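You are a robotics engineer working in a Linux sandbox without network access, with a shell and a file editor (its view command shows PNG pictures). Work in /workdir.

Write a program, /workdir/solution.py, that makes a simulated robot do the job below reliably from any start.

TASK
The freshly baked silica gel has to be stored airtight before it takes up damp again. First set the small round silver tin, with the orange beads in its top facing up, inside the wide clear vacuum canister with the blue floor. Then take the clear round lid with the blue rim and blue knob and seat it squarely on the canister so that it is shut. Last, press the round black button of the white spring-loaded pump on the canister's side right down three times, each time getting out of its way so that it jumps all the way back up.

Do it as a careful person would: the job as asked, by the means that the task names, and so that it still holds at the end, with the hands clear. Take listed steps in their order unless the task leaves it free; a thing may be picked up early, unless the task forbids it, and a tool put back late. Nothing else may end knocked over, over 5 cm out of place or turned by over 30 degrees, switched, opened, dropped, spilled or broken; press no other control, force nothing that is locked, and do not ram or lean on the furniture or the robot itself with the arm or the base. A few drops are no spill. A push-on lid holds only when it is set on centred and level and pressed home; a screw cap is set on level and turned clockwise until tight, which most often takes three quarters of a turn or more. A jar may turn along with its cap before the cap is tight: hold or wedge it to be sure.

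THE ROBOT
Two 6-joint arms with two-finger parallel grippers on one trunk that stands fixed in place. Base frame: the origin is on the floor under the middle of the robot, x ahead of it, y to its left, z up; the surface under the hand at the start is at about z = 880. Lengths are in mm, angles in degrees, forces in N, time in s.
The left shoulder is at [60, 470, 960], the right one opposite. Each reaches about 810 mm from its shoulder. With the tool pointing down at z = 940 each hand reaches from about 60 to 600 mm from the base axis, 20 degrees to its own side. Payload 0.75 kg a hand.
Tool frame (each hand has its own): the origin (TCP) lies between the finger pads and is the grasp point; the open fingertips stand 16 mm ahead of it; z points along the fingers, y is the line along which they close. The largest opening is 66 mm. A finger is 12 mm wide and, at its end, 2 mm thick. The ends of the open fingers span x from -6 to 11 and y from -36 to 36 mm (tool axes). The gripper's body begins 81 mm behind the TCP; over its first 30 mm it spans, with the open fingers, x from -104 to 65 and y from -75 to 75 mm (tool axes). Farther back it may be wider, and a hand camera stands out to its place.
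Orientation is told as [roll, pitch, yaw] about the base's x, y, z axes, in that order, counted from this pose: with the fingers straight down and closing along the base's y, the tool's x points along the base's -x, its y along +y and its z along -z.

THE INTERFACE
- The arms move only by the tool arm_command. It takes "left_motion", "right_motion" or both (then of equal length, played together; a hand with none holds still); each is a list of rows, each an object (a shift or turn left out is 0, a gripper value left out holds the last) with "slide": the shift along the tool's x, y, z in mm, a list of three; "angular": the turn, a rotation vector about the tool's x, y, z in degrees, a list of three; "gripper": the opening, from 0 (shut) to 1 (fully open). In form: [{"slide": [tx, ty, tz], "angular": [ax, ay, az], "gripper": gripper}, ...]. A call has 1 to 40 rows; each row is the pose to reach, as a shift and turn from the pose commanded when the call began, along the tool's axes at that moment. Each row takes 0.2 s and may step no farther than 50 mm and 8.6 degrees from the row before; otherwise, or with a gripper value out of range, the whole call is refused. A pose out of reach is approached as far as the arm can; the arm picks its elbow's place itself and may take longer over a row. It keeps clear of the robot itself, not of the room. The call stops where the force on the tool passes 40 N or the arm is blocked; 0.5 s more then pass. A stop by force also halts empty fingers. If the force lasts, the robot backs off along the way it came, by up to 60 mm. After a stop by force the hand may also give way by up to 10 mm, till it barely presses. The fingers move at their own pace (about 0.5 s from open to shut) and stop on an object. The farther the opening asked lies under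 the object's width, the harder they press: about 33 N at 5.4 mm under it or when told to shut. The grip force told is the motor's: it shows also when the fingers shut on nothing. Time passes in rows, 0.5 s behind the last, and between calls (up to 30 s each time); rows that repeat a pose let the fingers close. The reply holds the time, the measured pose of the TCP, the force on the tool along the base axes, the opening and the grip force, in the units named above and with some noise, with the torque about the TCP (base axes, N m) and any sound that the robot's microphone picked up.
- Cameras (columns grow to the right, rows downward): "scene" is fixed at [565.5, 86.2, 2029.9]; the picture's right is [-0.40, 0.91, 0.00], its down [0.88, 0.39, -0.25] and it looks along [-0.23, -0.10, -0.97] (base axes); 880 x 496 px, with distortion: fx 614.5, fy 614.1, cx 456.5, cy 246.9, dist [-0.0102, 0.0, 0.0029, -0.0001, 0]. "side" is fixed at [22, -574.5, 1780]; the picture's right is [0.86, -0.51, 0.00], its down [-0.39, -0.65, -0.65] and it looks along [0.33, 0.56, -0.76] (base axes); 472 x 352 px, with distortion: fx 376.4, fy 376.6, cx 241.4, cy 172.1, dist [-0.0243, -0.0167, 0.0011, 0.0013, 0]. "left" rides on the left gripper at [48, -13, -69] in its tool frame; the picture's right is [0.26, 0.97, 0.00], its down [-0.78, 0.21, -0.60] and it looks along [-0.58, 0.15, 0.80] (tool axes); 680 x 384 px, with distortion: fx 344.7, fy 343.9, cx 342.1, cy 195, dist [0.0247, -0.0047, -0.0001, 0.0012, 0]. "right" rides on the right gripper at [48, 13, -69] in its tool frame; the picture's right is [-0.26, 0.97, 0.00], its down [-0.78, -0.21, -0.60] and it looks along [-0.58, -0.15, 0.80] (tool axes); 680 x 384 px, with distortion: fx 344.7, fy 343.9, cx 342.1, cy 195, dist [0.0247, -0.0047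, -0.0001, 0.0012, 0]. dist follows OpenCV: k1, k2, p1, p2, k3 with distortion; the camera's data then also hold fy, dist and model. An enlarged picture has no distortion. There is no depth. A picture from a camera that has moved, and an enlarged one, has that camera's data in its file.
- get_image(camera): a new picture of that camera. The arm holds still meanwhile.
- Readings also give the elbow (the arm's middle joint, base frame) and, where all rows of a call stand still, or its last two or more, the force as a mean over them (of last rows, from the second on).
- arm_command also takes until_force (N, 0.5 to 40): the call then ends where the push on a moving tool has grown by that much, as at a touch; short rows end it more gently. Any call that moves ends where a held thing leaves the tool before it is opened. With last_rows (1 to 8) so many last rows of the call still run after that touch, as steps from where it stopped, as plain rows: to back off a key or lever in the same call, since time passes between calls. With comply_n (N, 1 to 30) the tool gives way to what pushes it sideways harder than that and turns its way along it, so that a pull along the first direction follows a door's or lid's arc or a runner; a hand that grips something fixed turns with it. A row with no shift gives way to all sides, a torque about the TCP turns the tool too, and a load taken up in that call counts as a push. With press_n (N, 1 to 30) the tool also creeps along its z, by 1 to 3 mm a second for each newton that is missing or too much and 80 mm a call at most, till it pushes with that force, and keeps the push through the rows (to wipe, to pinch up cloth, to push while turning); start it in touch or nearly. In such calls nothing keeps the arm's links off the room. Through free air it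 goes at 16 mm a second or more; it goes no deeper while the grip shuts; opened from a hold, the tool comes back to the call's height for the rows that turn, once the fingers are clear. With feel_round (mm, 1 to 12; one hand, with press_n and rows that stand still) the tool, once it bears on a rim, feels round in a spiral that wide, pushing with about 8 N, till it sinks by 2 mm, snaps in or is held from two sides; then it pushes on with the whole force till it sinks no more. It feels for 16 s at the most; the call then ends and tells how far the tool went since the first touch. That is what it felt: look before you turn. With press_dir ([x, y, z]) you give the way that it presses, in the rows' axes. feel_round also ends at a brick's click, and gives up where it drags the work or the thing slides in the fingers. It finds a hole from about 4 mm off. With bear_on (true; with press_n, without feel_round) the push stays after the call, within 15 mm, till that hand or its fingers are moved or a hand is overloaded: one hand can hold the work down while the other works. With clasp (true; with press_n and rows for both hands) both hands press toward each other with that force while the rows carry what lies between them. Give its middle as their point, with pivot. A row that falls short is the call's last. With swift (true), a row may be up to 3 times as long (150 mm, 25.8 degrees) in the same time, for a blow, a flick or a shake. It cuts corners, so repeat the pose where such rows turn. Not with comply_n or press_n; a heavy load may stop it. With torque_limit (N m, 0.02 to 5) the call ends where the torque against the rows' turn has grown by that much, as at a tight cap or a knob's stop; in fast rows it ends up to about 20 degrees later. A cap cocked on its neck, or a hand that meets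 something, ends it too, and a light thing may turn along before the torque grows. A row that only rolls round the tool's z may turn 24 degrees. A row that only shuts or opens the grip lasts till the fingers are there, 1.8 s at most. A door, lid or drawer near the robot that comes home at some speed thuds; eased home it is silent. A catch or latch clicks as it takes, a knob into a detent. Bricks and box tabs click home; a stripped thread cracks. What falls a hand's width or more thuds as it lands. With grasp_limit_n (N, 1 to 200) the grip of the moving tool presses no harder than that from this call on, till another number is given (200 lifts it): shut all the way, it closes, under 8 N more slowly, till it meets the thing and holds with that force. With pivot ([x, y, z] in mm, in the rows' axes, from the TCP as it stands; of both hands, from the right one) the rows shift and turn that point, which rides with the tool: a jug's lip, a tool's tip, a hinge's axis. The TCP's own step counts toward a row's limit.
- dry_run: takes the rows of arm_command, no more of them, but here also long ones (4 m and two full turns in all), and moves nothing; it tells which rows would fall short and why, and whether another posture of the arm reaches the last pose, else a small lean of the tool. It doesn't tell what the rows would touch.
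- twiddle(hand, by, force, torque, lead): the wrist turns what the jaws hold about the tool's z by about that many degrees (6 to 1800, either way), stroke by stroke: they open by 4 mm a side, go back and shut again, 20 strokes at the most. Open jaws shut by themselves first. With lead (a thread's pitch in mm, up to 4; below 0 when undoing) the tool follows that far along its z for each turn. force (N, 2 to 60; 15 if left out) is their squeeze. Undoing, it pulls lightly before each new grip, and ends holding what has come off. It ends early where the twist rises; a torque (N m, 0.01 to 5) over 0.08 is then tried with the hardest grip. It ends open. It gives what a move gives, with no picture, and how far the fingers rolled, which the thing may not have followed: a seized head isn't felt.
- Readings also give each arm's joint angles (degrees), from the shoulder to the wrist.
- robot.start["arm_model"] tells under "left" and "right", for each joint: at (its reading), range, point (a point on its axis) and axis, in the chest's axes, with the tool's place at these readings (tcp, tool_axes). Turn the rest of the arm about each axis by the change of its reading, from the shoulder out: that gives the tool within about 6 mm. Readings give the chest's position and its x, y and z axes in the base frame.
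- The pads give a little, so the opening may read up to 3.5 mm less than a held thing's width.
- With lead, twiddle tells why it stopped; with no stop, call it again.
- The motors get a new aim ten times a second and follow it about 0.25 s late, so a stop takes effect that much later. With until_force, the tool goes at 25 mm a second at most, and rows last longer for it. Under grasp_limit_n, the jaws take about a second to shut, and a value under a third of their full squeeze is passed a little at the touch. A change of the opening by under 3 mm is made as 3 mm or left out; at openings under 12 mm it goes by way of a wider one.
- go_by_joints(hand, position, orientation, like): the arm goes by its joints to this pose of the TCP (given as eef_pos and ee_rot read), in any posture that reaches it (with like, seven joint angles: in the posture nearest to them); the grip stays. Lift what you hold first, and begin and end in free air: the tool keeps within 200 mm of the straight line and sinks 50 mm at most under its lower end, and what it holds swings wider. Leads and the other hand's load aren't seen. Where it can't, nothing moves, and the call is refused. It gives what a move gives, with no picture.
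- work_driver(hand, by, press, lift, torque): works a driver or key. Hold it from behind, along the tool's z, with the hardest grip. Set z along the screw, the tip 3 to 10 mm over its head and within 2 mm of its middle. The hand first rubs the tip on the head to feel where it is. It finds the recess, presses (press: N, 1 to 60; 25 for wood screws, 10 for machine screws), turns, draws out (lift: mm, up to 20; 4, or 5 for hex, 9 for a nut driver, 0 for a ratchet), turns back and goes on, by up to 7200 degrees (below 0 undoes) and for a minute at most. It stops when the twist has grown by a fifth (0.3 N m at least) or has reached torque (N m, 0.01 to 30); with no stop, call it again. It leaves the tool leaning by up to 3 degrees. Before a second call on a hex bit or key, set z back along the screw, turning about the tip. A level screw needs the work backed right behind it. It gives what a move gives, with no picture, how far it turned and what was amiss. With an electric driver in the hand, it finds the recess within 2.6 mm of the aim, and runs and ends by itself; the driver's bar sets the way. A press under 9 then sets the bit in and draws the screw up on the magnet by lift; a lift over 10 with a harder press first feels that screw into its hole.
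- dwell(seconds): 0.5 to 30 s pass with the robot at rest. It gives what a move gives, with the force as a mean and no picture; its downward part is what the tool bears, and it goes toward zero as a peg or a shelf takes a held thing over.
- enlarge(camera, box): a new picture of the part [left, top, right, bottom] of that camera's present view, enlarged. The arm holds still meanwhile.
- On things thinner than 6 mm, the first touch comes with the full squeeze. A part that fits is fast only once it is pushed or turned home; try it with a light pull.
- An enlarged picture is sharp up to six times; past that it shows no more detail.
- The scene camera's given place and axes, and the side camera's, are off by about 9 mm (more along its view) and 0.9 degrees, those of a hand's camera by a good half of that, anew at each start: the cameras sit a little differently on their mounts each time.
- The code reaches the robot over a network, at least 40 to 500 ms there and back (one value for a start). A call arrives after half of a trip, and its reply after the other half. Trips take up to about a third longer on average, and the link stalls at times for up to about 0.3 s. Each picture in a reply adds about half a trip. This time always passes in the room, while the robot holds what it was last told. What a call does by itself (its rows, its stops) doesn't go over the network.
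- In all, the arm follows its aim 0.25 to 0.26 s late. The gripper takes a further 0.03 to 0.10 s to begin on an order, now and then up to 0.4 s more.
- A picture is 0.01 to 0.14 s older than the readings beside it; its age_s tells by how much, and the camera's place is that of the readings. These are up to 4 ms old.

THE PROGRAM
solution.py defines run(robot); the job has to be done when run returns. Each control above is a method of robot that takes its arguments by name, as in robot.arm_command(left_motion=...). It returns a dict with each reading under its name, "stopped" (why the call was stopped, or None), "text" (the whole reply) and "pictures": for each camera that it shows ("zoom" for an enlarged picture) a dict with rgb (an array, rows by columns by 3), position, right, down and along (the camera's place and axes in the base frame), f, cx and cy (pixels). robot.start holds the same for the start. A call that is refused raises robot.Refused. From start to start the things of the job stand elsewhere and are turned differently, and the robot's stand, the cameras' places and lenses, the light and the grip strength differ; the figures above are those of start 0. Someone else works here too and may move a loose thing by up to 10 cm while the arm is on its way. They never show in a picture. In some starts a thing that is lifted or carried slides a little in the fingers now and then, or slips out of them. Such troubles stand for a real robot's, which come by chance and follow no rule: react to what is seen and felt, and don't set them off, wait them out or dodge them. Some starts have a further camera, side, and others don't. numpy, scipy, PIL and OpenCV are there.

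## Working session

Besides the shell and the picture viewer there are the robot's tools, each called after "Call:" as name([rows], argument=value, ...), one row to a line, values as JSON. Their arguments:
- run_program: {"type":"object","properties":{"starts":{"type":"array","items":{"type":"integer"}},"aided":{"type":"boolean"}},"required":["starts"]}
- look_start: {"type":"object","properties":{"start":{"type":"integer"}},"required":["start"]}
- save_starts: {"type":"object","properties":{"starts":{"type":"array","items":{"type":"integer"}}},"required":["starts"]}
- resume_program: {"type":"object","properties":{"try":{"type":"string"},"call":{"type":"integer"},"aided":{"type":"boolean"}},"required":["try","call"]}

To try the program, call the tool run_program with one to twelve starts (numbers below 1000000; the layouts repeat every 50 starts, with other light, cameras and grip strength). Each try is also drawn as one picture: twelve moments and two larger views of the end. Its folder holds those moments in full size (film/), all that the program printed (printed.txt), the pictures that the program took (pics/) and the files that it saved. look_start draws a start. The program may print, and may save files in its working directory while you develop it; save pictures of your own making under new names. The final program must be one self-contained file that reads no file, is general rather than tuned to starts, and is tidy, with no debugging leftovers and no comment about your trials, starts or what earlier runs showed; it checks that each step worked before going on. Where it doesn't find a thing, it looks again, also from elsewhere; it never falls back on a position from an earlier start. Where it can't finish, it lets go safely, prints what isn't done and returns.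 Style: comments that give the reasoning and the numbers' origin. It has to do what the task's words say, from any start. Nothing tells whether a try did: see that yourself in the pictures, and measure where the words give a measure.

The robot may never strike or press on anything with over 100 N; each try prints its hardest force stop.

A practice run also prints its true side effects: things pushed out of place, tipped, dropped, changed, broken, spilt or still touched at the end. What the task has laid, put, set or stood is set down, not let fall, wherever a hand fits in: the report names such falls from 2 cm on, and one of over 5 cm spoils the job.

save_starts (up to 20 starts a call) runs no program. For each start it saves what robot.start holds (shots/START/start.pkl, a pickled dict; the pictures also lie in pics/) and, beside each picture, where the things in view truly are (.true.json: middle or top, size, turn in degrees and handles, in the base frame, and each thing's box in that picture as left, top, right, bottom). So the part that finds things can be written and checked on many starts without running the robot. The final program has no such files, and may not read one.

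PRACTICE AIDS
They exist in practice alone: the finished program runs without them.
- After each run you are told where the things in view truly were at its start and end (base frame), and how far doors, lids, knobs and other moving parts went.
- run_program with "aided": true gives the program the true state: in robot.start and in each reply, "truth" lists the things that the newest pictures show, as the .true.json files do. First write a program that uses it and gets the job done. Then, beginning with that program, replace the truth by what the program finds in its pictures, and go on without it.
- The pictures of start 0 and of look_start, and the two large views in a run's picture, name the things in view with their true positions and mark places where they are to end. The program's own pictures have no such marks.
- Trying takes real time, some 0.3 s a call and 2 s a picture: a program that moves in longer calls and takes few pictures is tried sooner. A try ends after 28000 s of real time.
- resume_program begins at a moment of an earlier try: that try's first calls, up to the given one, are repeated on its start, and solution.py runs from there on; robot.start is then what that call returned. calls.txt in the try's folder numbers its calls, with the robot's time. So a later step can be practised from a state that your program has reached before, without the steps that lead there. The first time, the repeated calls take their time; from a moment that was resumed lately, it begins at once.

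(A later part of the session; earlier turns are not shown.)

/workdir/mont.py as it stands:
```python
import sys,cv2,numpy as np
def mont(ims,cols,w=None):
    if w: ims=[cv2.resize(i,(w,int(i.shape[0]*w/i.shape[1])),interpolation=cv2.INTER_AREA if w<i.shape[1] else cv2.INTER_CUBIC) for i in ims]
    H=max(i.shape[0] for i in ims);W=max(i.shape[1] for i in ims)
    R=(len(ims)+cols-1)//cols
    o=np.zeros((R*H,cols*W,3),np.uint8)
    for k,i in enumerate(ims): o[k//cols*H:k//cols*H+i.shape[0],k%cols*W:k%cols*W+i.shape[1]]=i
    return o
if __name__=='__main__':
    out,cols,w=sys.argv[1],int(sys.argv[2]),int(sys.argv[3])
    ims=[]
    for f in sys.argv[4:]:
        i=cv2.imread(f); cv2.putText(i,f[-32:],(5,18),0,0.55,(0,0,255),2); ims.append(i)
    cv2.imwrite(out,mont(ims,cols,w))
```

View /workdir/v/a.png

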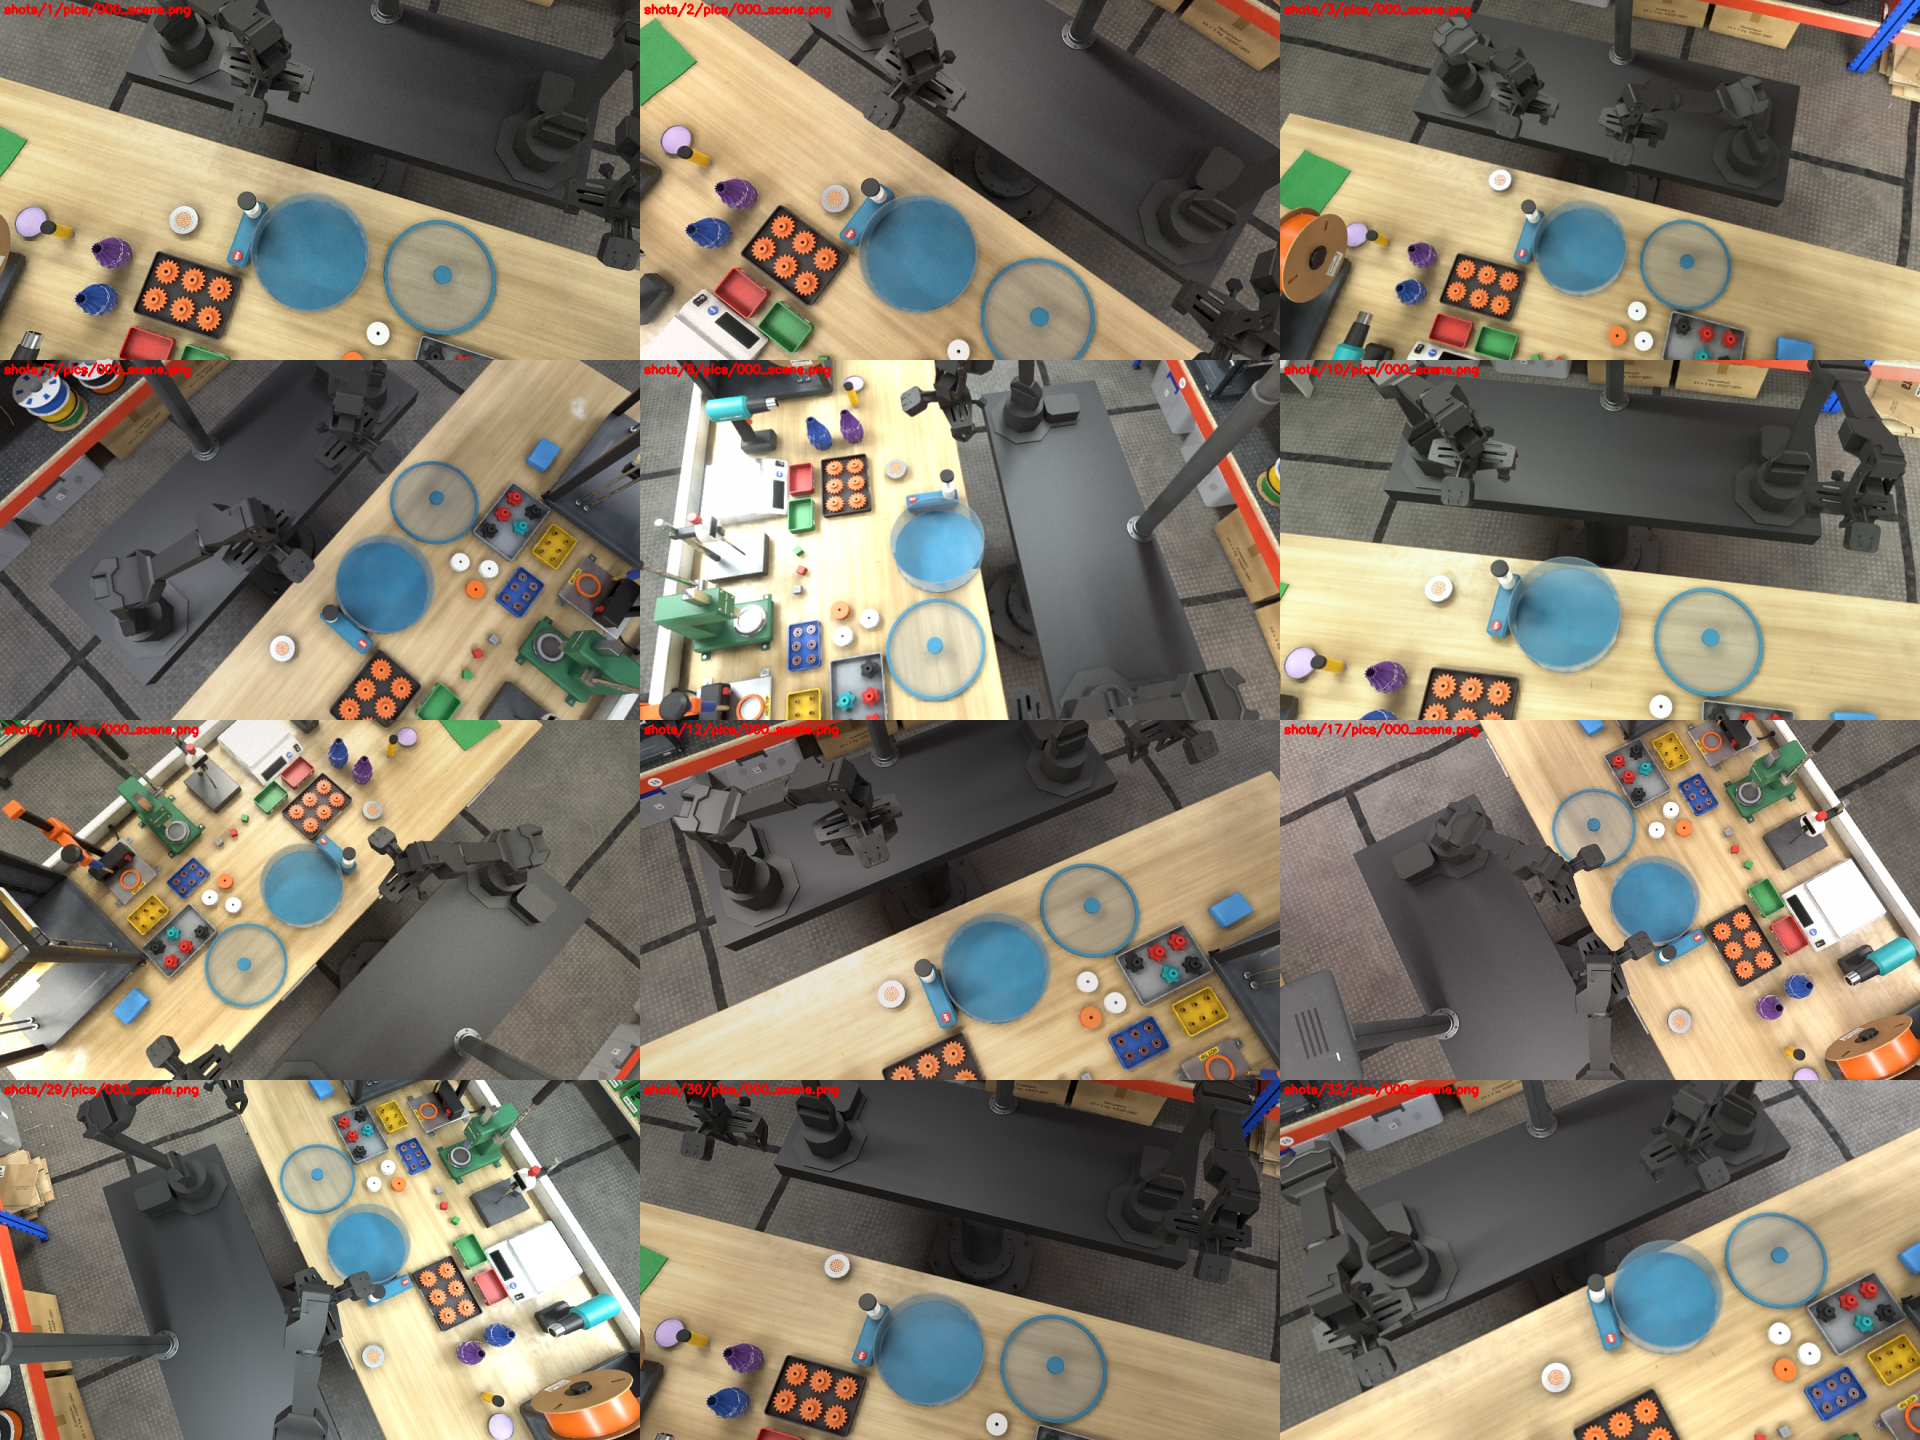

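View /workdir/v/b.png

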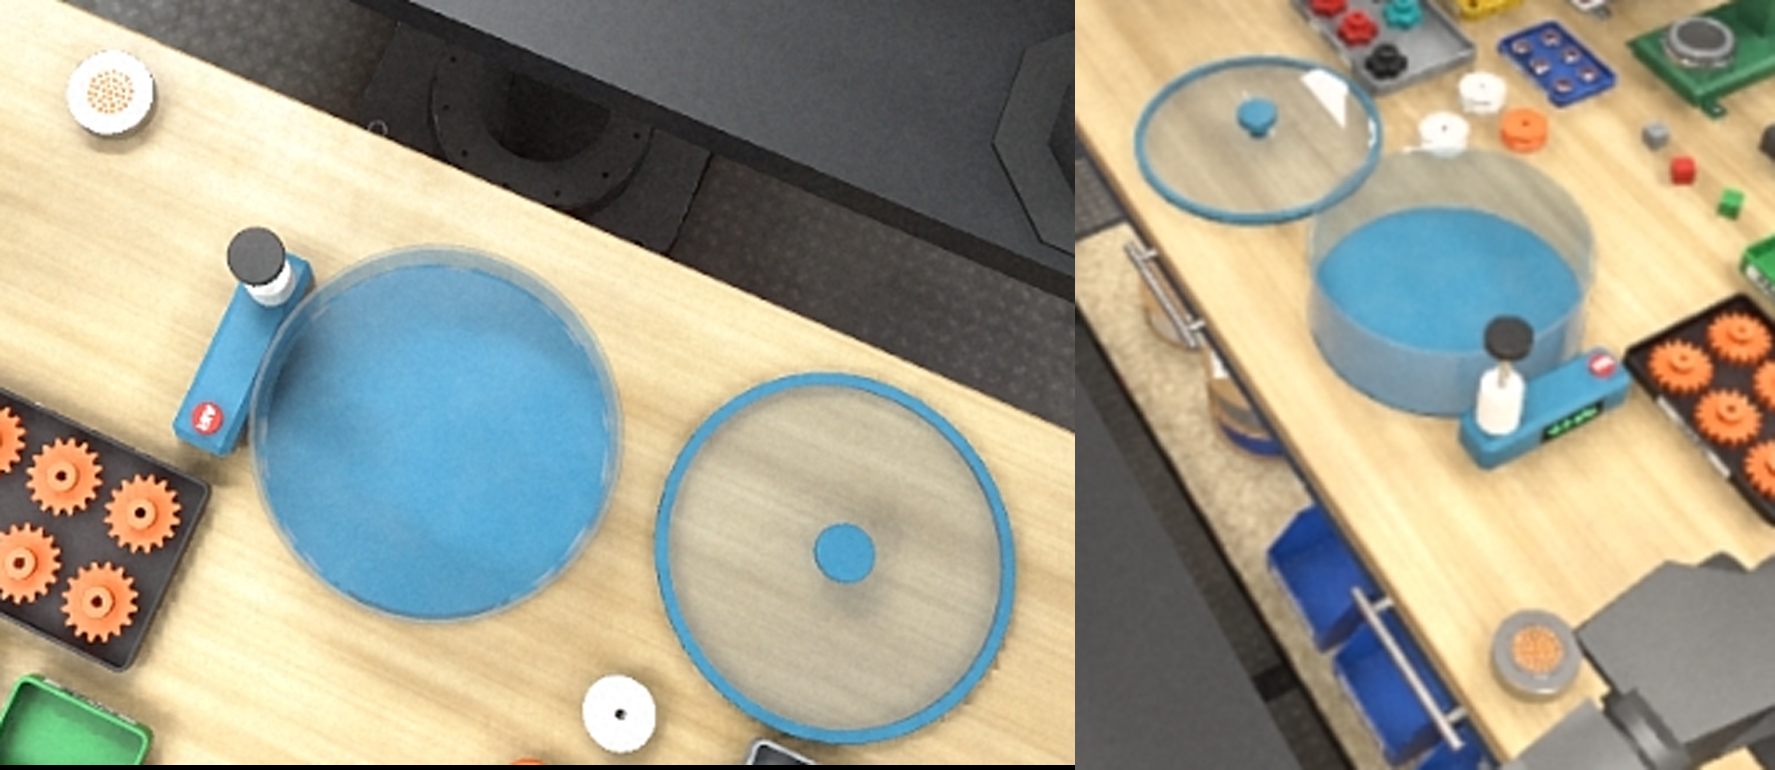

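```bash
cd /workdir; python3 - <<'E'
import pickle,json,glob
for s in range(40):
    st=pickle.load(open(f'shots/{s}/start.pkl','rb'))
    print(s,st['left_eef_pos'],st['left_ee_rot'],st['right_eef_pos'],st['right_ee_rot'],st['chest position'],st['arm_model']['left']['point'][1],st['pictures']['scene']['rgb'].shape,st['pictures']['scene']['f'],st['pictures']['left']['rgb'].shape,st['pictures']['left']['f'],st['left_width'])
E
cat > solution.py <<'E'
import numpy as np
def proj(c,P):
    d=np.array(P,float)-c['position']
    return c['cx']+c['f']*d@c['right']/(d@c['along']), c['cy']+c['f']*d@c['down']/(d@c['along'])
def run(robot):
    T={t['name']:t for t in robot.start['truth']} if isinstance(robot.start['truth'],list) else None
    print(type(robot.start['truth']), robot.start['truth'])
    print([m for m in dir(robot) if not m.startswith('_')])
    for cam in ('side','scene'):
        c=robot.start['pictures'][cam]
        for n,r in (('silica gel tin',30),('canister lid',70),('vacuum canister',90),('vacuum pump',45)):
            u,v=proj(c,T[n]['centre'])
            r=robot.enlarge(camera=cam,box=[int(u-r),int(v-r),int(u+r),int(v+r)])
            print(cam,n,{k:(v if k!='rgb' else v.shape) for k,v in r['pictures']['zoom'].items()})
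    print(r['text'])
    r=robot.arm_command(right_motion=[{'slide':[0,0,-10]}])
    print(r['text'], list(r['pictures']), list(r))
E
```

```text
0 [300.3, 469.9, 1157.7] [0.1, 0.4, 0.1] [300.6, -470.0, 1158.1] [0.0, 0.4, 0.0] [-0.1, 0.0, 960.1] [60.0, 470.0, 0.0] (496, 880, 3) 614.5 (384, 680, 3) 344.7 66.0
1 [300.2, 469.9, 1158.5] [0.0, 0.4, 0.1] [261.4, -125.7, 1184.1] [-0.5, 0.3, 0.1] [-0.0, 0.1, 959.9] [60.0, 470.0, 0.0] (496, 880, 3) 678.5 (384, 680, 3) 344.7 66.0
2 [300.5, 470.2, 1158.0] [-0.1, 0.4, -0.1] [264.3, -120.8, 1183.5] [-0.6, 0.3, 0.1] [-0.2, -0.2, 959.9] [60.0, 470.0, 0.0] (496, 880, 3) 648.8 (384, 680, 3) 344.7 66.0
3 [257.2, 135.3, 1184.3] [0.5, 0.3, 0.0] [262.9, -122.4, 1184.2] [-0.4, 0.3, 0.1] [0.1, 0.0, 960.1] [60.0, 470.0, 0.0] (496, 880, 3) 678.5 (384, 680, 3) 344.7 66.0
4 [254.5, 139.4, 1184.0] [0.6, 0.3, 0.0] [300.4, -470.0, 1158.7] [0.0, 0.3, -0.2] [-0.1, 0.1, 960.1] [60.0, 470.0, 0.0] (496, 880, 3) 678.5 (384, 680, 3) 344.7 66.0
5 [300.8, 469.5, 1178.8] [0.1, 0.4, 0.1] [262.4, -123.8, 1183.5] [-0.5, 0.4, 0.1] [-0.0, -0.1, 960.1] [60.0, 470.0, 0.0] (496, 880, 3) 607.1 (384, 680, 3) 344.7 66.0
6 [300.5, 470.5, 1158.5] [0.0, 0.3, -0.1] [303.7, -182.6, 1183.3] [-0.5, 0.3, 0.1] [-0.0, 0.1, 960.1] [60.0, 470.0, 0.0] (496, 880, 3) 624.5 (384, 680, 3) 344.7 66.0
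7 [263.9, 120.8, 1183.7] [0.5, 0.3, 0.0] [262.4, -123.5, 1183.8] [-0.6, 0.3, 0.1] [0.0, 0.0, 960.1] [60.0, 470.0, 0.0] (496, 880, 3) 533.8 (384, 680, 3) 344.7 66.0
8 [300.6, 470.1, 1158.0] [0.0, 0.4, 0.2] [306.9, -177.2, 1183.8] [-0.4, 0.4, 0.0] [0.1, 0.0, 960.0] [60.0, 470.0, 0.0] (496, 880, 3) 555.5 (384, 680, 3) 344.7 66.0
9 [300.8, 470.6, 1158.6] [0.0, 0.3, 0.0] [255.4, -137.4, 1184.1] [-0.4, 0.4, 0.1] [0.1, 0.1, 960.0] [60.0, 470.0, 0.0] (496, 880, 3) 676.4 (384, 680, 3) 344.7 66.0
10 [300.0, 470.4, 1158.3] [0.0, 0.3, -0.1] [297.0, -194.4, 1183.9] [-0.3, 0.4, 0.2] [0.0, -0.1, 959.9] [60.0, 470.0, 0.0] (496, 880, 3) 642.6 (384, 680, 3) 344.7 65.9
11 [300.1, 470.1, 1157.8] [0.1, 0.4, 0.1] [262.0, -125.1, 1184.0] [-0.5, 0.3, 0.2] [0.1, -0.1, 960.0] [60.0, 470.0, 0.0] (496, 880, 3) 506.4 (384, 680, 3) 344.7 65.9
12 [300.3, 470.0, 1178.3] [0.1, 0.5, -0.2] [252.7, -141.3, 1184.2] [-0.5, 0.4, 0.2] [0.0, 0.2, 959.9] [60.0, 470.0, 0.0] (496, 880, 3) 580.3 (384, 680, 3) 344.7 66.0
13 [300.0, 470.4, 1158.5] [0.0, 0.2, 0.0] [300.2, -189.4, 1184.0] [-0.4, 0.3, 0.1] [0.1, -0.1, 959.9] [60.0, 470.0, 0.0] (496, 880, 3) 660.3 (384, 680, 3) 344.7 65.9
14 [300.2, 470.4, 1157.8] [0.0, 0.5, 0.0] [268.2, -111.1, 1184.2] [-0.5, 0.3, 0.1] [-0.0, -0.1, 960.0] [60.0, 470.0, 0.0] (496, 880, 3) 580.7 (384, 680, 3) 344.7 66.0
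15 [300.2, 469.6, 1158.2] [0.0, 0.3, 0.0] [300.5, -188.3, 1184.5] [-0.4, 0.2, 0.0] [-0.1, -0.1, 960.1] [60.0, 470.0, 0.0] (496, 880, 3) 675.3 (384, 680, 3) 344.7 66.1
16 [300.4, 469.5, 1179.2] [0.0, 0.4, 0.1] [290.3, -203.5, 1184.0] [-0.4, 0.5, 0.1] [-0.1, -0.1, 960.0] [60.0, 470.0, 0.0] (496, 880, 3) 523.6 (384, 680, 3) 344.7 65.9
17 [269.0, 108.2, 1183.5] [0.4, 0.3, -0.2] [267.6, -112.3, 1183.5] [-0.6, 0.3, 0.1] [0.1, 0.0, 959.9] [60.0, 470.0, 0.0] (496, 880, 3) 678.5 (384, 680, 3) 344.7 66.0
18 [255.2, 137.9, 1183.9] [0.5, 0.4, -0.1] [263.3, -121.6, 1183.1] [-0.6, 0.4, 0.1] [-0.0, 0.3, 960.0] [60.0, 470.0, 0.0] (496, 880, 3) 678.5 (384, 680, 3) 344.7 66.1
19 [300.9, 470.6, 1157.6] [0.1, 0.4, 0.0] [269.7, -108.2, 1183.7] [-0.4, 0.2, 0.0] [0.1, 0.1, 959.9] [60.0, 470.0, 0.0] (496, 880, 3) 541.7 (384, 680, 3) 344.7 66.0
20 [258.6, 132.2, 1183.7] [0.6, 0.3, -0.1] [265.6, -117.3, 1183.4] [-0.6, 0.3, 0.2] [-0.1, 0.1, 960.0] [60.0, 470.0, 0.0] (496, 880, 3) 590.7 (384, 680, 3) 344.7 66.0
21 [255.4, 137.2, 1184.6] [0.4, 0.4, -0.1] [300.6, -469.4, 1158.0] [0.1, 0.4, 0.2] [0.0, 0.0, 959.9] [60.0, 470.0, 0.0] (496, 880, 3) 678.5 (384, 680, 3) 344.7 65.9
22 [295.4, 195.3, 1184.2] [0.4, 0.5, -0.1] [300.6, -469.7, 1158.2] [0.1, 0.4, -0.1] [0.0, -0.0, 960.1] [60.0, 470.0, 0.0] (496, 880, 3) 678.5 (384, 680, 3) 344.7 66.1
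23 [300.2, 470.4, 1158.1] [0.0, 0.4, -0.1] [300.8, -187.4, 1184.0] [-0.5, 0.4, 0.0] [-0.0, 0.1, 960.1] [60.0, 470.0, 0.0] (496, 880, 3) 678.5 (384, 680, 3) 344.7 65.9
24 [300.6, 470.3, 1157.5] [-0.1, 0.5, -0.1] [262.8, -123.6, 1184.1] [-0.5, 0.2, 0.0] [0.1, 0.1, 960.0] [60.0, 470.0, 0.0] (496, 880, 3) 634.7 (384, 680, 3) 344.7 66.0
25 [300.5, 470.5, 1184.5] [0.0, 0.4, -0.1] [304.5, -182.6, 1184.7] [-0.3, 0.2, 0.0] [0.1, 0.0, 959.9] [60.0, 470.0, 0.0] (496, 880, 3) 525.8 (384, 680, 3) 344.7 66.0
26 [300.1, 470.6, 1179.2] [0.0, 0.4, 0.0] [295.1, -195.8, 1183.8] [-0.4, 0.3, 0.2] [-0.1, 0.1, 959.9] [60.0, 470.0, 0.0] (496, 880, 3) 651.7 (384, 680, 3) 344.7 66.0
27 [265.3, 118.2, 1183.4] [0.6, 0.3, 0.0] [302.4, -185.4, 1184.7] [-0.3, 0.3, 0.1] [0.1, -0.1, 960.1] [60.0, 470.0, 0.0] (496, 880, 3) 611.2 (384, 680, 3) 344.7 65.9
28 [254.0, 140.3, 1184.1] [0.5, 0.2, -0.1] [300.4, -470.0, 1158.4] [0.0, 0.4, -0.2] [0.0, 0.1, 960.0] [60.0, 470.0, 0.0] (496, 880, 3) 678.5 (384, 680, 3) 344.7 66.0
29 [300.1, 470.2, 1157.7] [-0.1, 0.5, 0.0] [262.4, -124.7, 1183.6] [-0.7, 0.3, 0.1] [-0.2, -0.0, 960.0] [60.0, 470.0, 0.0] (496, 880, 3) 478.2 (384, 680, 3) 344.7 66.0
30 [300.3, 469.7, 1158.1] [0.0, 0.4, 0.1] [300.6, -470.5, 1158.3] [-0.1, 0.4, 0.1] [0.0, 0.1, 960.2] [60.0, 470.0, 0.0] (496, 880, 3) 630.5 (384, 680, 3) 344.7 66.0
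31 [300.3, 469.9, 1158.3] [0.0, 0.3, -0.1] [295.9, -194.9, 1184.1] [-0.4, 0.3, 0.0] [-0.1, -0.1, 960.0] [60.0, 470.0, 0.0] (496, 880, 3) 675.8 (384, 680, 3) 344.7 66.0
32 [259.1, 130.5, 1183.3] [0.6, 0.4, 0.0] [300.5, -470.2, 1158.3] [0.0, 0.3, -0.2] [-0.2, -0.1, 960.0] [60.0, 470.0, 0.0] (496, 880, 3) 653.5 (384, 680, 3) 344.7 65.9
33 [264.9, 119.3, 1183.7] [0.5, 0.3, 0.1] [260.7, -126.6, 1184.0] [-0.5, 0.4, 0.1] [-0.0, 0.0, 960.1] [60.0, 470.0, 0.0] (496, 880, 3) 586.3 (384, 680, 3) 344.7 65.9
34 [303.6, 183.2, 1184.0] [0.4, 0.3, 0.0] [273.0, -102.5, 1183.9] [1.5, -1.0, 0.1] [0.2, -0.0, 959.9] [60.0, 470.0, 0.0] (496, 880, 3) 678.5 (384, 680, 3) 344.7 65.9
35 [301.0, 469.4, 1183.8] [0.0, 0.3, 0.1] [292.6, -199.8, 1184.3] [-0.5, 0.3, 0.0] [-0.2, -0.2, 960.2] [60.0, 470.0, 0.0] (496, 880, 3) 530.4 (384, 680, 3) 344.7 66.0
36 [301.0, 469.9, 1182.1] [0.0, 0.4, 0.2] [253.8, -141.2, 1184.2] [-0.5, 0.2, 0.1] [0.0, -0.0, 959.9] [60.0, 470.0, 0.0] (496, 880, 3) 476.9 (384, 680, 3) 344.7 66.1
37 [253.2, 142.2, 1183.6] [0.6, 0.4, -0.1] [300.6, -470.0, 1157.9] [0.0, 0.5, -0.2] [0.0, -0.1, 960.0] [60.0, 470.0, 0.0] (496, 880, 3) 678.5 (384, 680, 3) 344.7 66.0
38 [300.7, 470.5, 1183.3] [0.0, 0.4, 0.0] [256.2, -135.9, 1184.3] [-0.5, 0.2, 0.0] [0.1, 0.1, 960.1] [60.0, 470.0, 0.0] (496, 880, 3) 678.5 (384, 680, 3) 344.7 66.0
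39 [267.7, 112.0, 1183.5] [0.6, 0.3, 0.0] [269.7, -107.0, 1183.0] [-0.4, 0.2, 0.0] [-0.1, -0.1, 959.8] [60.0, 470.0, 0.0] (496, 880, 3) 495.1 (384, 680, 3) 344.7 65.9
```

Call:
run_program(starts=[0], aided=true)

```text
start 0: the program ran to its end; ended at 4 s after 9 calls; force stops 0; side effects: none; picture: runs/003_start0/film.png
truly, at the start (base frame, mm): silica gel tin middle [356.0, -266.0, 891.0], turned 155.0 degrees; vacuum canister inside top [490.0, 60.0, 886.0], turned 0.0 degrees; canister lid middle [450.0, 350.0, 898.0], turned 90.0 degrees; vacuum canister middle [490.0, 37.0, 922.0], turned 0.0 degrees; vacuum pump middle [440.0, -90.0, 1014.0], slid to -0.0 (shut 0.0, open 45.0); glue dauber middle [610.0, -480.0, 928.0], turned -90.0 degrees; filament spool middle [710.0, -499.0, 1169.0], turned -180.0 degrees; spiral vase middle [620.0, -350.0, 940.0], turned -43.0 degrees; star knob middle [618.0, 502.0, 897.0], turned 68.0 degrees; star knob middle [620.0, 441.0, 897.0], turned 36.0 degrees; star knob middle [619.0, 377.0, 897.0], turned 31.0 degrees; glue tin middle [610.0, -570.0, 885.0], turned 90.0 degrees; parts tray middle [650.0, 440.0, 889.0], turned -90.0 degrees; plate sponge middle [605.0, 670.0, 894.0]
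truly, at the end (base frame, mm): silica gel tin middle [356.0, -266.0, 891.0], turned 155.0 degrees; vacuum canister inside top [490.0, 60.0, 886.0], turned 0.0 degrees; canister lid middle [450.0, 350.0, 898.0], turned 90.0 degrees; vacuum canister middle [490.0, 37.0, 922.0], turned 0.0 degrees; vacuum pump middle [440.0, -90.0, 1014.0], slid to -0.0 (shut 0.0, open 45.0); glue dauber middle [610.0, -480.0, 928.0], turned -90.0 degrees; filament spool middle [710.0, -499.0, 1169.0], turned -180.0 degrees; star knob middle [618.0, 502.0, 897.0], turned 68.0 degrees; star knob middle [620.0, 441.0, 897.0], turned 36.0 degrees; spiral vase middle [620.0, -350.0, 940.0], turned -43.0 degrees; star knob middle [619.0, 377.0, 897.0], turned 31.0 degrees; glue tin middle [610.0, -570.0, 885.0], turned 90.0 degrees; parts tray middle [650.0, 440.0, 889.0], turned -90.0 degrees; plate sponge middle [605.0, 670.0, 894.0]
truly, parts that move: vacuum pump slides from 0 (shut) to 45 (open) mm: -0 at the start, -0 to -0 on the way, -0 at the end
([ 0.8615, -0.5078,  0.    ]), 'down': array([-0.3855, -0.6541, -0.6508]), 'along': array([ 0.3304,  0.5606, -0.7593]), 'f': 1466.4, 'cx': 69.8, 'cy': 148.7, 'age_s': 0.079, 'rgb': (351, 472, 3)}
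scene silica gel tin {'position': array([ 565.5,   86.2, 2029.9]), 'right': array([-0.4046,  0.9145,  0.    ]), 'down': array([ 0.8848,  0.3914, -0.253 ]), 'along': array([-0.2314, -0.1024, -0.9675]), 'f': 5080.6, 'cx': 1461.7, 'cy': 405.7, 'age_s': 0.095, 'rgb': (497, 880, 3)}
scene canister lid {'position': array([ 565.5,   86.2, 2029.9]), 'right': array([-0.4046,  0.9145,  0.    ]), 'down': array([ 0.8848,  0.3914, -0.253 ]), 'along': array([-0.2314, -0.1024, -0.9675]), 'f': 2183.9, 'cx': -134.4, 'cy': -323.3, 'age_s': 0.09, 'rgb': (497, 880, 3)}
scene vacuum canister {'position': array([ 565.5,   86.2, 2029.9]), 'right': array([-0.4046,  0.9145,  0.    ]), 'down': array([ 0.8848,  0.3914, -0.253 ]), 'along': array([-0.2314, -0.1024, -0.9675]), 'f': 1699.0, 'cx': 463.4, 'cy': -50.0, 'age_s': 0.088, 'rgb': (497, 880, 3)}
scene vacuum pump {'position': array([ 565.5,   86.2, 2029.9]), 'right': array([-0.4046,  0.9145,  0.    ]), 'down': array([ 0.8848,  0.3914, -0.253 ]), 'along': array([-0.2314, -0.1024, -0.9675]), 'f': 3394.9, 'cx': 807.3, 'cy': -0.1, 'age_s': 0.097, 'rgb': (497, 880, 3)}
5.52 times; it has an f, cx and cy of its own
time: 3.7
left_eef_pos: [300.3, 469.4, 1157.6]
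left_ee_rot: [-0.1, 0.5, 0.0]
left_wrist_force: [0.7, -2.1, 0.3]
left_ft_torque: [0.04, -0.02, 0.02]
left_width: 66.0
left_grasp_force: 0.0
left_joint angles: [0.1, -19.3, 0.0, 90.9, 0.1, 108.9, 0.1]
left_elbow: [17.0, 469.9, 1262.9]
right_eef_pos: [298.6, -469.7, 1167.6]
right_ee_rot: [-0.1, 0.3, 0.1]
right_wrist_force: [-9.1, 0.5, -13.3]
right_ft_torque: [-0.02, -0.43, 0.02]
right_width: 66.0
right_grasp_force: 0.0
right_joint angles: [0.2, -19.0, 0.0, 88.7, -0.1, 110.7, 0.0]
right_elbow: [18.0, -470.0, 1263.0]
right joints allow a turn about the tool's z of: [170.0, -170.0]
chest position: [-0.1, 0.0, 960.1]
chest axes: [[1.0, 0.0, 0.0], [0.0, 1.0, 0.0], [0.0, 0.0, 1.0]] [] ['stopped', 'text', 'time', 'left_eef_pos', 'left_ee_rot', 'left_wrist_force', 'left_ft_torque', 'left_width', 'left_grasp_force', 'left_joint angles', 'left_elbow', 'right_eef_pos', 'right_ee_rot', 'right_wrist_force', 'right_ft_torque', 'right_width', 'right_grasp_force', 'right_joint angles', 'right_elbow', "right joints allow a turn about the tool's z of", 'chest position', 'chest axes', 'truth', 'pictures']
```

```bash
cd /workdir; ls runs/003_start0 runs/003_start0/*; head -c 3500 runs/003_start0/printed.txt; cat runs/003_start0/calls.txt; python3 mont.py v/a.png 3 640 runs/003_start0/pics/*zoom*.png
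```

```text
runs/003_start0/calls.txt
runs/003_start0/film.png
runs/003_start0/printed.txt
runs/003_start0/solution.py

runs/003_start0:
calls.txt
film
film.png
pics
printed.txt
solution.py

runs/003_start0/film:
00_0s.png
01_0s.png
02_0s.png
03_0s.png
04_0s.png
05_0s.png
06_4s.png
07_4s.png
08_4s.png
09_4s.png
10_4s.png
11_4s.png

runs/003_start0/pics:
000_left.json
000_left.png
000_right.json
000_right.png
000_scene.json
000_scene.png
000_side.json
000_side.png
001_zoom.json
001_zoom.png
002_zoom.json
002_zoom.png
003_zoom.json
003_zoom.png
004_zoom.json
004_zoom.png
005_zoom.json
005_zoom.png
006_zoom.json
006_zoom.png
007_zoom.json
007_zoom.png
008_zoom.json
008_zoom.png
<class 'list'> [{'name': 'silica gel tin', 'centre': [356.0, -266.0, 891.0], 'size': [66.0, 66.0, 22.0], 'yaw': 155.0, 'tilt': 0, 'foot_top_z': [880.0, 902.0]}, {'name': 'vacuum canister inside', 'top': [490.0, 60.0, 886.0], 'size': [224.0, 224.0], 'yaw': 0.0}, {'name': 'canister lid', 'centre': [450.0, 350.0, 898.0], 'size': [252.0, 252.0, 37.0], 'yaw': 90.0, 'tilt': 0, 'foot_top_z': [880.0, 917.0], 'handles': [[450.0, 350.0, 911.0]]}, {'name': 'vacuum canister', 'centre': [490.0, 37.0, 922.0], 'size': [252.0, 298.0, 85.0], 'yaw': 0.0, 'tilt': 0, 'foot_top_z': [880.0, 965.0]}, {'name': 'vacuum pump', 'centre': [440.0, -90.0, 1014.0], 'handles': [[440.0, -90.0, 1027.0]], 'moves': 'slides', 'axis': [0.0, 0.0, -1.0], 'now': -0.0, 'shut_open': [0.0, 45.0]}, {'name': 'glue dauber', 'centre': [610.0, -480.0, 928.0], 'size': [29.0, 29.0, 97.0], 'yaw': -90.0, 'tilt': 0, 'foot_top_z': [880.0, 977.0]}, {'name': 'filament spool', 'centre': [710.0, -499.0, 1169.0], 'size': [200.0, 200.0, 64.0], 'yaw': -180.0, 'tilt': 90, 'foot_top_z': [1069.0, 1269.0]}, {'name': 'spiral vase', 'centre': [620.0, -350.0, 940.0],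 'size': [66.0, 66.0, 120.0], 'yaw': -43.0, 'tilt': 0, 'foot_top_z': [880.0, 1000.0]}, {'name': 'star knob', 'centre': [618.0, 502.0, 897.0], 'size': [44.0, 44.0, 26.0], 'yaw': 68.0, 'tilt': 0, 'foot_top_z': [884.0, 910.0]}, {'name': 'star knob', 'centre': [620.0, 441.0, 897.0], 'size': [44.0, 44.0, 26.0], 'yaw': 36.0, 'tilt': 0, 'foot_top_z': [884.0, 910.0]}, {'name': 'star knob', 'centre': [619.0, 377.0, 897.0], 'size': [44.0, 44.0, 26.0], 'yaw': 31.0, 'tilt': 0, 'foot_top_z': [884.0, 910.0]}, {'name': 'glue tin', 'centre': [610.0, -570.0, 885.0], 'size': [70.0, 70.0, 11.0], 'yaw': 90.0, 'tilt': 0, 'foot_top_z': [880.0, 891.0]}, {'name': 'parts tray', 'centre': [650.0, 440.0, 889.0], 'size': [200.0, 130.0, 18.0], 'yaw': -90.0, 'tilt': 0, 'foot_top_z': [880.0, 898.0]}, {'name': 'plate sponge', 'centre': [605.0, 670.0, 894.0], 'corners': [[574.0, 711.0, 896.0], [580.0, 625.0, 896.0], [636.0, 629.0, 892.0], [630.0, 715.0, 896.0]], 'top_z': 908.0}]
['Refused', 'start']
side silica gel tin {'position': array([  22. , -574.5, 1780. ]), 'right': array([ 0.8615, -0.5078,  0.    ]), 'down': array([-0.3855, -0.6541, -0.6508]), 'along': array([ 0.3304,  0.5606, -0.7593]), 'f': 2191.5, 'cx': -58.9, 'cy': -389.5, 'age_s': 0.101, 'rgb': (351, 472, 3)}
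side canister lid {'position': array([  22. , -574.5, 1780. ]), 'right': array([ 0.8615, -0.5078,  0.    ]), 'down': array([-0.3855, -0.6541, -0.6508]), 'along': array([ 0.3304,  0.5606, -0.7593]), 'f': 937.7, 'cx': 309.9, 'cy': 316.0, 'age_s': 0.089, 'rgb': (351, 472, 3)}
side vacuum canister {'position': array([  22. , -574.5, 1780. ]), 'right': array([ 0.8615, -0.5078,  0.    ]), 'down': array([-0.3855, -0.6541, -0.6508]), 'along': array([ 0.3304,  0.5606, -0.7593]), 'f': 731.5, 'cx': 178.3, 'cy': 191.3, 'age_s': 0.084, 'rgb': (351, 472, 3)}
side vacuum pump {'position': array([  22. , -574.5, 1780. ]), 'right': array([ 0.8615, -0.5078,  0.    ]), 'down': array([-0.3855, -0.6541, -0.6508]), 'along': array([ 0.3304,  0.5606, -0.7593]), 'f': 1466.4, 'cx': 69.8, 'cy': 148.7, 'age_s': 0.079, 'rgb': (351, 472, 3)}
scene silica gel tin {'position': array([ 565.5,   86.2, 2029.9]), 'right': array([-0.4046,  0.9145,  0.    ]), 'down': array([ 0.8848,  0.3914, -0.253 ]), 'along': array([-0.2314, -0.1024, -0.9675]), 'f': 5080.6, 'cx': 1461.7, 'cy': 405.7, 'age_s': 0.095, 'rgb': (497, 880, 3)}
scene canister lid {'1 0.2 s enlarge
2 0.5 s enlarge
3 0.8 s enlarge
4 1.2 s enlarge
5 1.5 s enlarge
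6 1.9 s enlarge
7 2.2 s enlarge
8 2.6 s enlarge
9 3.7 s arm_command
```

View /workdir/v/a.png

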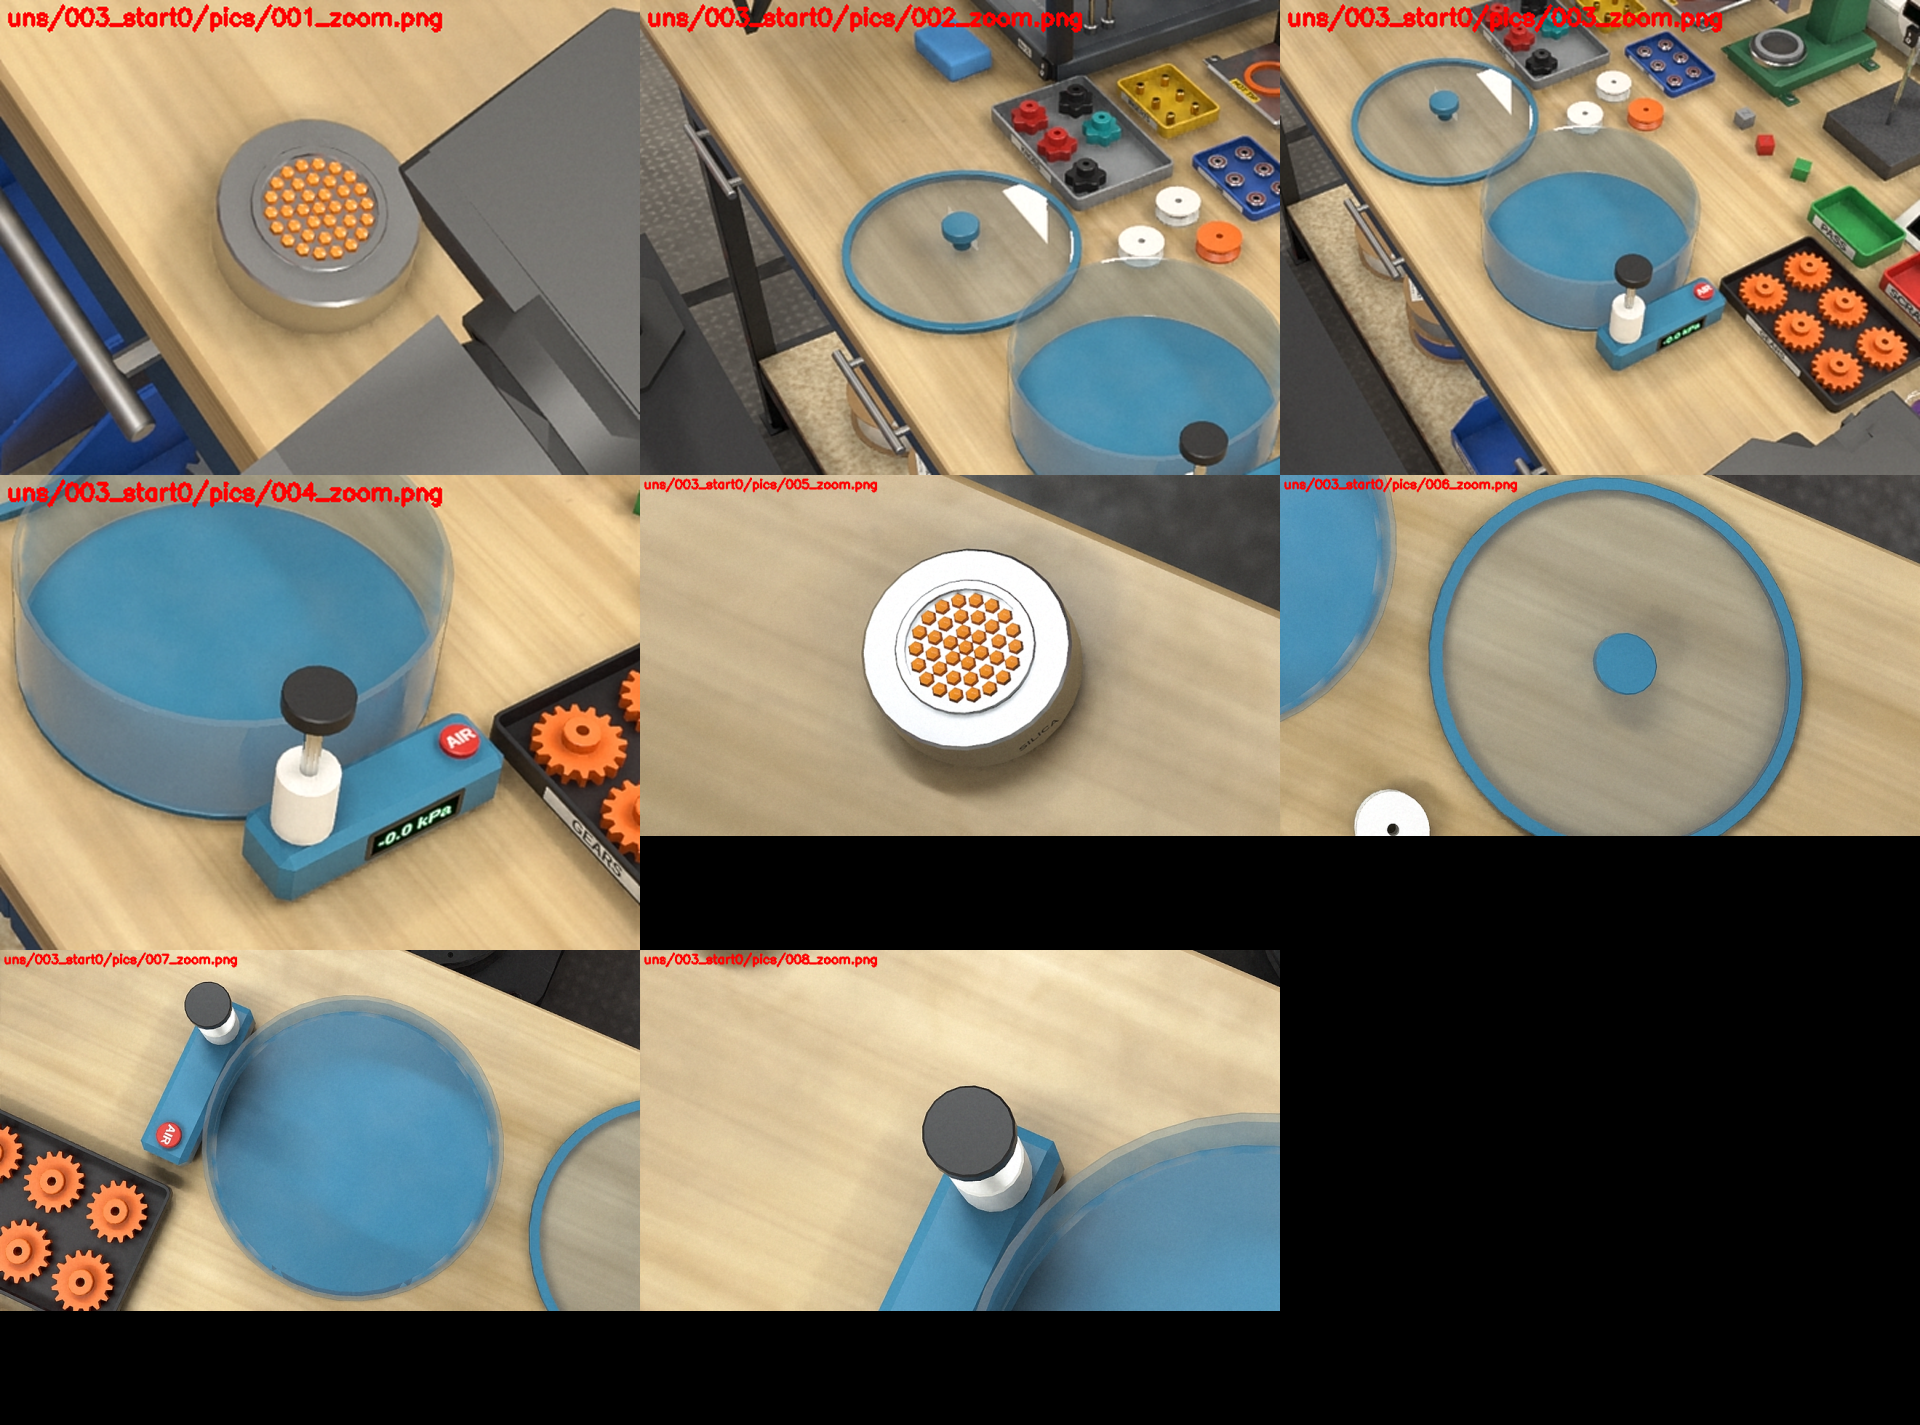

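```bash
cd /workdir; cat > lib0.py <<'E'
import numpy as np, cv2, pickle
from scipy.spatial.transform import Rotation as Rot
R0=np.diag([-1.,1,-1])
def rot_of(rpy): return Rot.from_euler('xyz',rpy,degrees=True).as_matrix()@R0
def rpy_of(R): return Rot.from_matrix(R@R0).as_euler('xyz',degrees=True)
def proj(c,P):
    d=np.array(P,float)-c['position']
    return np.stack([c['cx']+c['f']*(d@c['right'])/(d@c['along']), c['cy']+c['f']*(d@c['down'])/(d@c['along'])],-1)
def toolR(az,tilt,roll=0):
    return Rot.from_euler('ZYZ',[az,-tilt,roll],degrees=True).as_matrix()@R0
class Arm:
    def __init__(s,robot,side):
        s.robot=robot; s.side=side; s.read(robot.start)
    def read(s,r):
        s.r=r; s.p=np.array(r[s.side+'_eef_pos']); s.R=rot_of(r[s.side+'_ee_rot']); s.w=r[s.side+'_width']; s.F=np.array(r[s.side+'_wrist_force']); s.q=np.array(r[s.side+'_joint angles']); s.gf=r[s.side+'_grasp_force']
    def move(s,p=None,R=None,grip=None,step=30,astep=7,hold=1,**kw):
        p=s.p if p is None else np.array(p,float); R=s.R if R is None else R
        d=s.R.T@(p-s.p); w=Rot.from_matrix(s.R.T@R).as_rotvec(degrees=True)
        n=int(max(1,np.ceil(np.linalg.norm(d)/step),np.ceil(np.linalg.norm(w)/astep)))
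        rows=[{'slide':list(map(float,d*k/n)),'angular':list(map(float,w*k/n))} for k in list(range(1,n+1))+[n]*hold]
        if grip is not None:
            for r in rows: r['gripper']=grip
        r=s.robot.arm_command(**{s.side+'_motion':rows},**kw); s.read(r)
        print(s.side,'->',np.round(p,1),'at',s.p,'rot err',np.round(Rot.from_matrix(s.R@R.T).as_rotvec(degrees=True),1),'F',s.F,'w',s.w,s.gf,r['stopped'])
        return r
    def grip(s,g,n=4,**kw):
        r=s.robot.arm_command(**{s.side+'_motion':[{'gripper':g}]*n},**kw); s.read(r)
        print(s.side,'grip',g,'w',s.w,s.gf,s.p,s.F,r['stopped'])
def zoom(robot,cam,P,rad):
    c=robot.start['pictures'][cam]; u,v=proj(c,P); r=rad*c['f']/((np.array(P)-c['position'])@c['along'])
    h,w=c['rgb'].shape[:2]
    return robot.enlarge(camera=cam,box=[int(max(0,u-r)),int(max(0,v-r)),int(min(w,u+r)),int(min(h,v+r))])
def truth(r,name):
    for t in r['truth']:
        if t['name']==name: return t
E
cat > exp.py <<'E'
def run(robot):
    A=Arm(robot,'right')
    c=robot.start['pictures']['scene']
    p=np.array([480,-60,1150.])
    A.move(p,toolR(45,85,0)); A.move(p,toolR(45,85,0))
    out=[]
    for roll,g in ((0,1),(90,1),(90,0),(170,0),(170,1),(-90,1)):
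        if roll==-90: A.move(p,toolR(45,85,40))
        A.move(p,toolR(45,85,roll),grip=g,hold=4)
        r=zoom(robot,'scene',p-A.R[:,2]*100,130); A.read(r); out.append(r)
        out.append(robot.get_image(camera='right'))
    pickle.dump(out,open('out.pkl','wb'))
E
cat lib0.py exp.py > solution.py
```

```text
(no output)
```

Call:
run_program(starts=[0], aided=true)

```text
start 0: the program crashed; ended at 6 s after 4 calls; force stops 0; side effects: none; picture: runs/004_start0/film.png
truly, at the start (base frame, mm): silica gel tin middle [356.0, -266.0, 891.0], turned 155.0 degrees; vacuum canister inside top [490.0, 60.0, 886.0], turned 0.0 degrees; canister lid middle [450.0, 350.0, 898.0], turned 90.0 degrees; vacuum canister middle [490.0, 37.0, 922.0], turned 0.0 degrees; vacuum pump middle [440.0, -90.0, 1014.0], slid to -0.0 (shut 0.0, open 45.0); glue dauber middle [610.0, -480.0, 928.0], turned -90.0 degrees; filament spool middle [710.0, -499.0, 1169.0], turned -180.0 degrees; spiral vase middle [620.0, -350.0, 940.0], turned -43.0 degrees; star knob middle [618.0, 502.0, 897.0], turned 68.0 degrees; star knob middle [620.0, 441.0, 897.0], turned 36.0 degrees; star knob middle [619.0, 377.0, 897.0], turned 31.0 degrees; glue tin middle [610.0, -570.0, 885.0], turned 90.0 degrees; parts tray middle [650.0, 440.0, 889.0], turned -90.0 degrees; plate sponge middle [605.0, 670.0, 894.0]
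truly, at the end (base frame, mm): silica gel tin middle [356.0, -266.0, 891.0], turned 155.0 degrees; vacuum canister inside top [490.0, 60.0, 886.0], turned 0.0 degrees; canister lid middle [450.0, 350.0, 898.0], turned 90.0 degrees; vacuum canister middle [490.0, 37.0, 922.0], turned 0.0 degrees; vacuum pump middle [440.0, -90.0, 1014.0], slid to -0.0 (shut 0.0, open 45.0); air valve middle [545.0, -90.0, 922.0], slid to -0.0 (shut 0.0, open 2.0); printed gear middle [623.0, -108.0, 893.0], turned 162.0 degrees; printed gear middle [623.0, -170.0, 893.0], turned 75.0 degrees; printed gear middle [623.0, -232.0, 893.0], turned -35.0 degrees; parts tray middle [655.0, -170.0, 889.0], turned -90.0 degrees; printed gear middle [688.0, -109.0, 893.0], turned 28.0 degrees; printed gear middle [687.0, -170.0, 893.0], turned -78.0 degrees; printed gear middle [686.0, -235.0, 893.0], turned 105.0 degrees; spiral vase middle [620.0, -350.0, 940.0], turned -43.0 degrees; assembly bench drawer three middle [485.0, -184.0, 764.0], slid to 0.0 (shut 0.0, open 380.0); star knob middle [618.0, 502.0, 897.0], turned 68.0 degrees
truly, parts that move: vacuum pump slides from 0 (shut) to 45 (open) mm: -0 at the start, -0 to -0 on the way, -0 at the end; air valve slides from 0 (shut) to 2 (open) mm: -0 at the start, -0 to -0 on the way, -0 at the end; assembly bench drawer three slides from 0 (shut) to 380 (open) mm: 0 at the start, 0 to 0 on the way, 0 at the end
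right -> [ 480.  -60. 1150.] at [ 463.6 -102.5 1146. ] rot err [-4.   8.5 -3.5] F [ -8.5 -10.7  -3.2] w 66.0 0.0 None
right -> [ 480.  -60. 1150.] at [ 464.5 -101.2 1146.7] rot err [-4.   8.3 -3.4] F [ -8.8 -11.3  -2.4] w 66.0 0.0 None
right -> [ 480.  -60. 1150.] at [ 465.1  -99.9 1146.7] rot err [-3.9  8.2 -3.3] F [ -9.3 -11.5  -3.5] w 66.0 0.1 None
Traceback (most recent call last):
  File "solution.py", line 45, in run
    r=zoom(robot,'scene',p-A.R[:,2]*100,130); A.read(r); out.append(r)
                                              ~~~~~~^^^
  File "solution.py", line 15, in read
    s.r=r; s.p=np.array(r[s.side+'_eef_pos']); s.R=rot_of(r[s.side+'_ee_rot']); s.w=r[s.side+'_width']; s.F=np.array(r[s.side+'_wrist_force']); s.q=np.array(r[s.side+'_joint angles']); s.gf=r[s.side+'_grasp_force']
                        ~^^^^^^^^^^^^^^^^^^^
KeyError: 'right_eef_pos'
```

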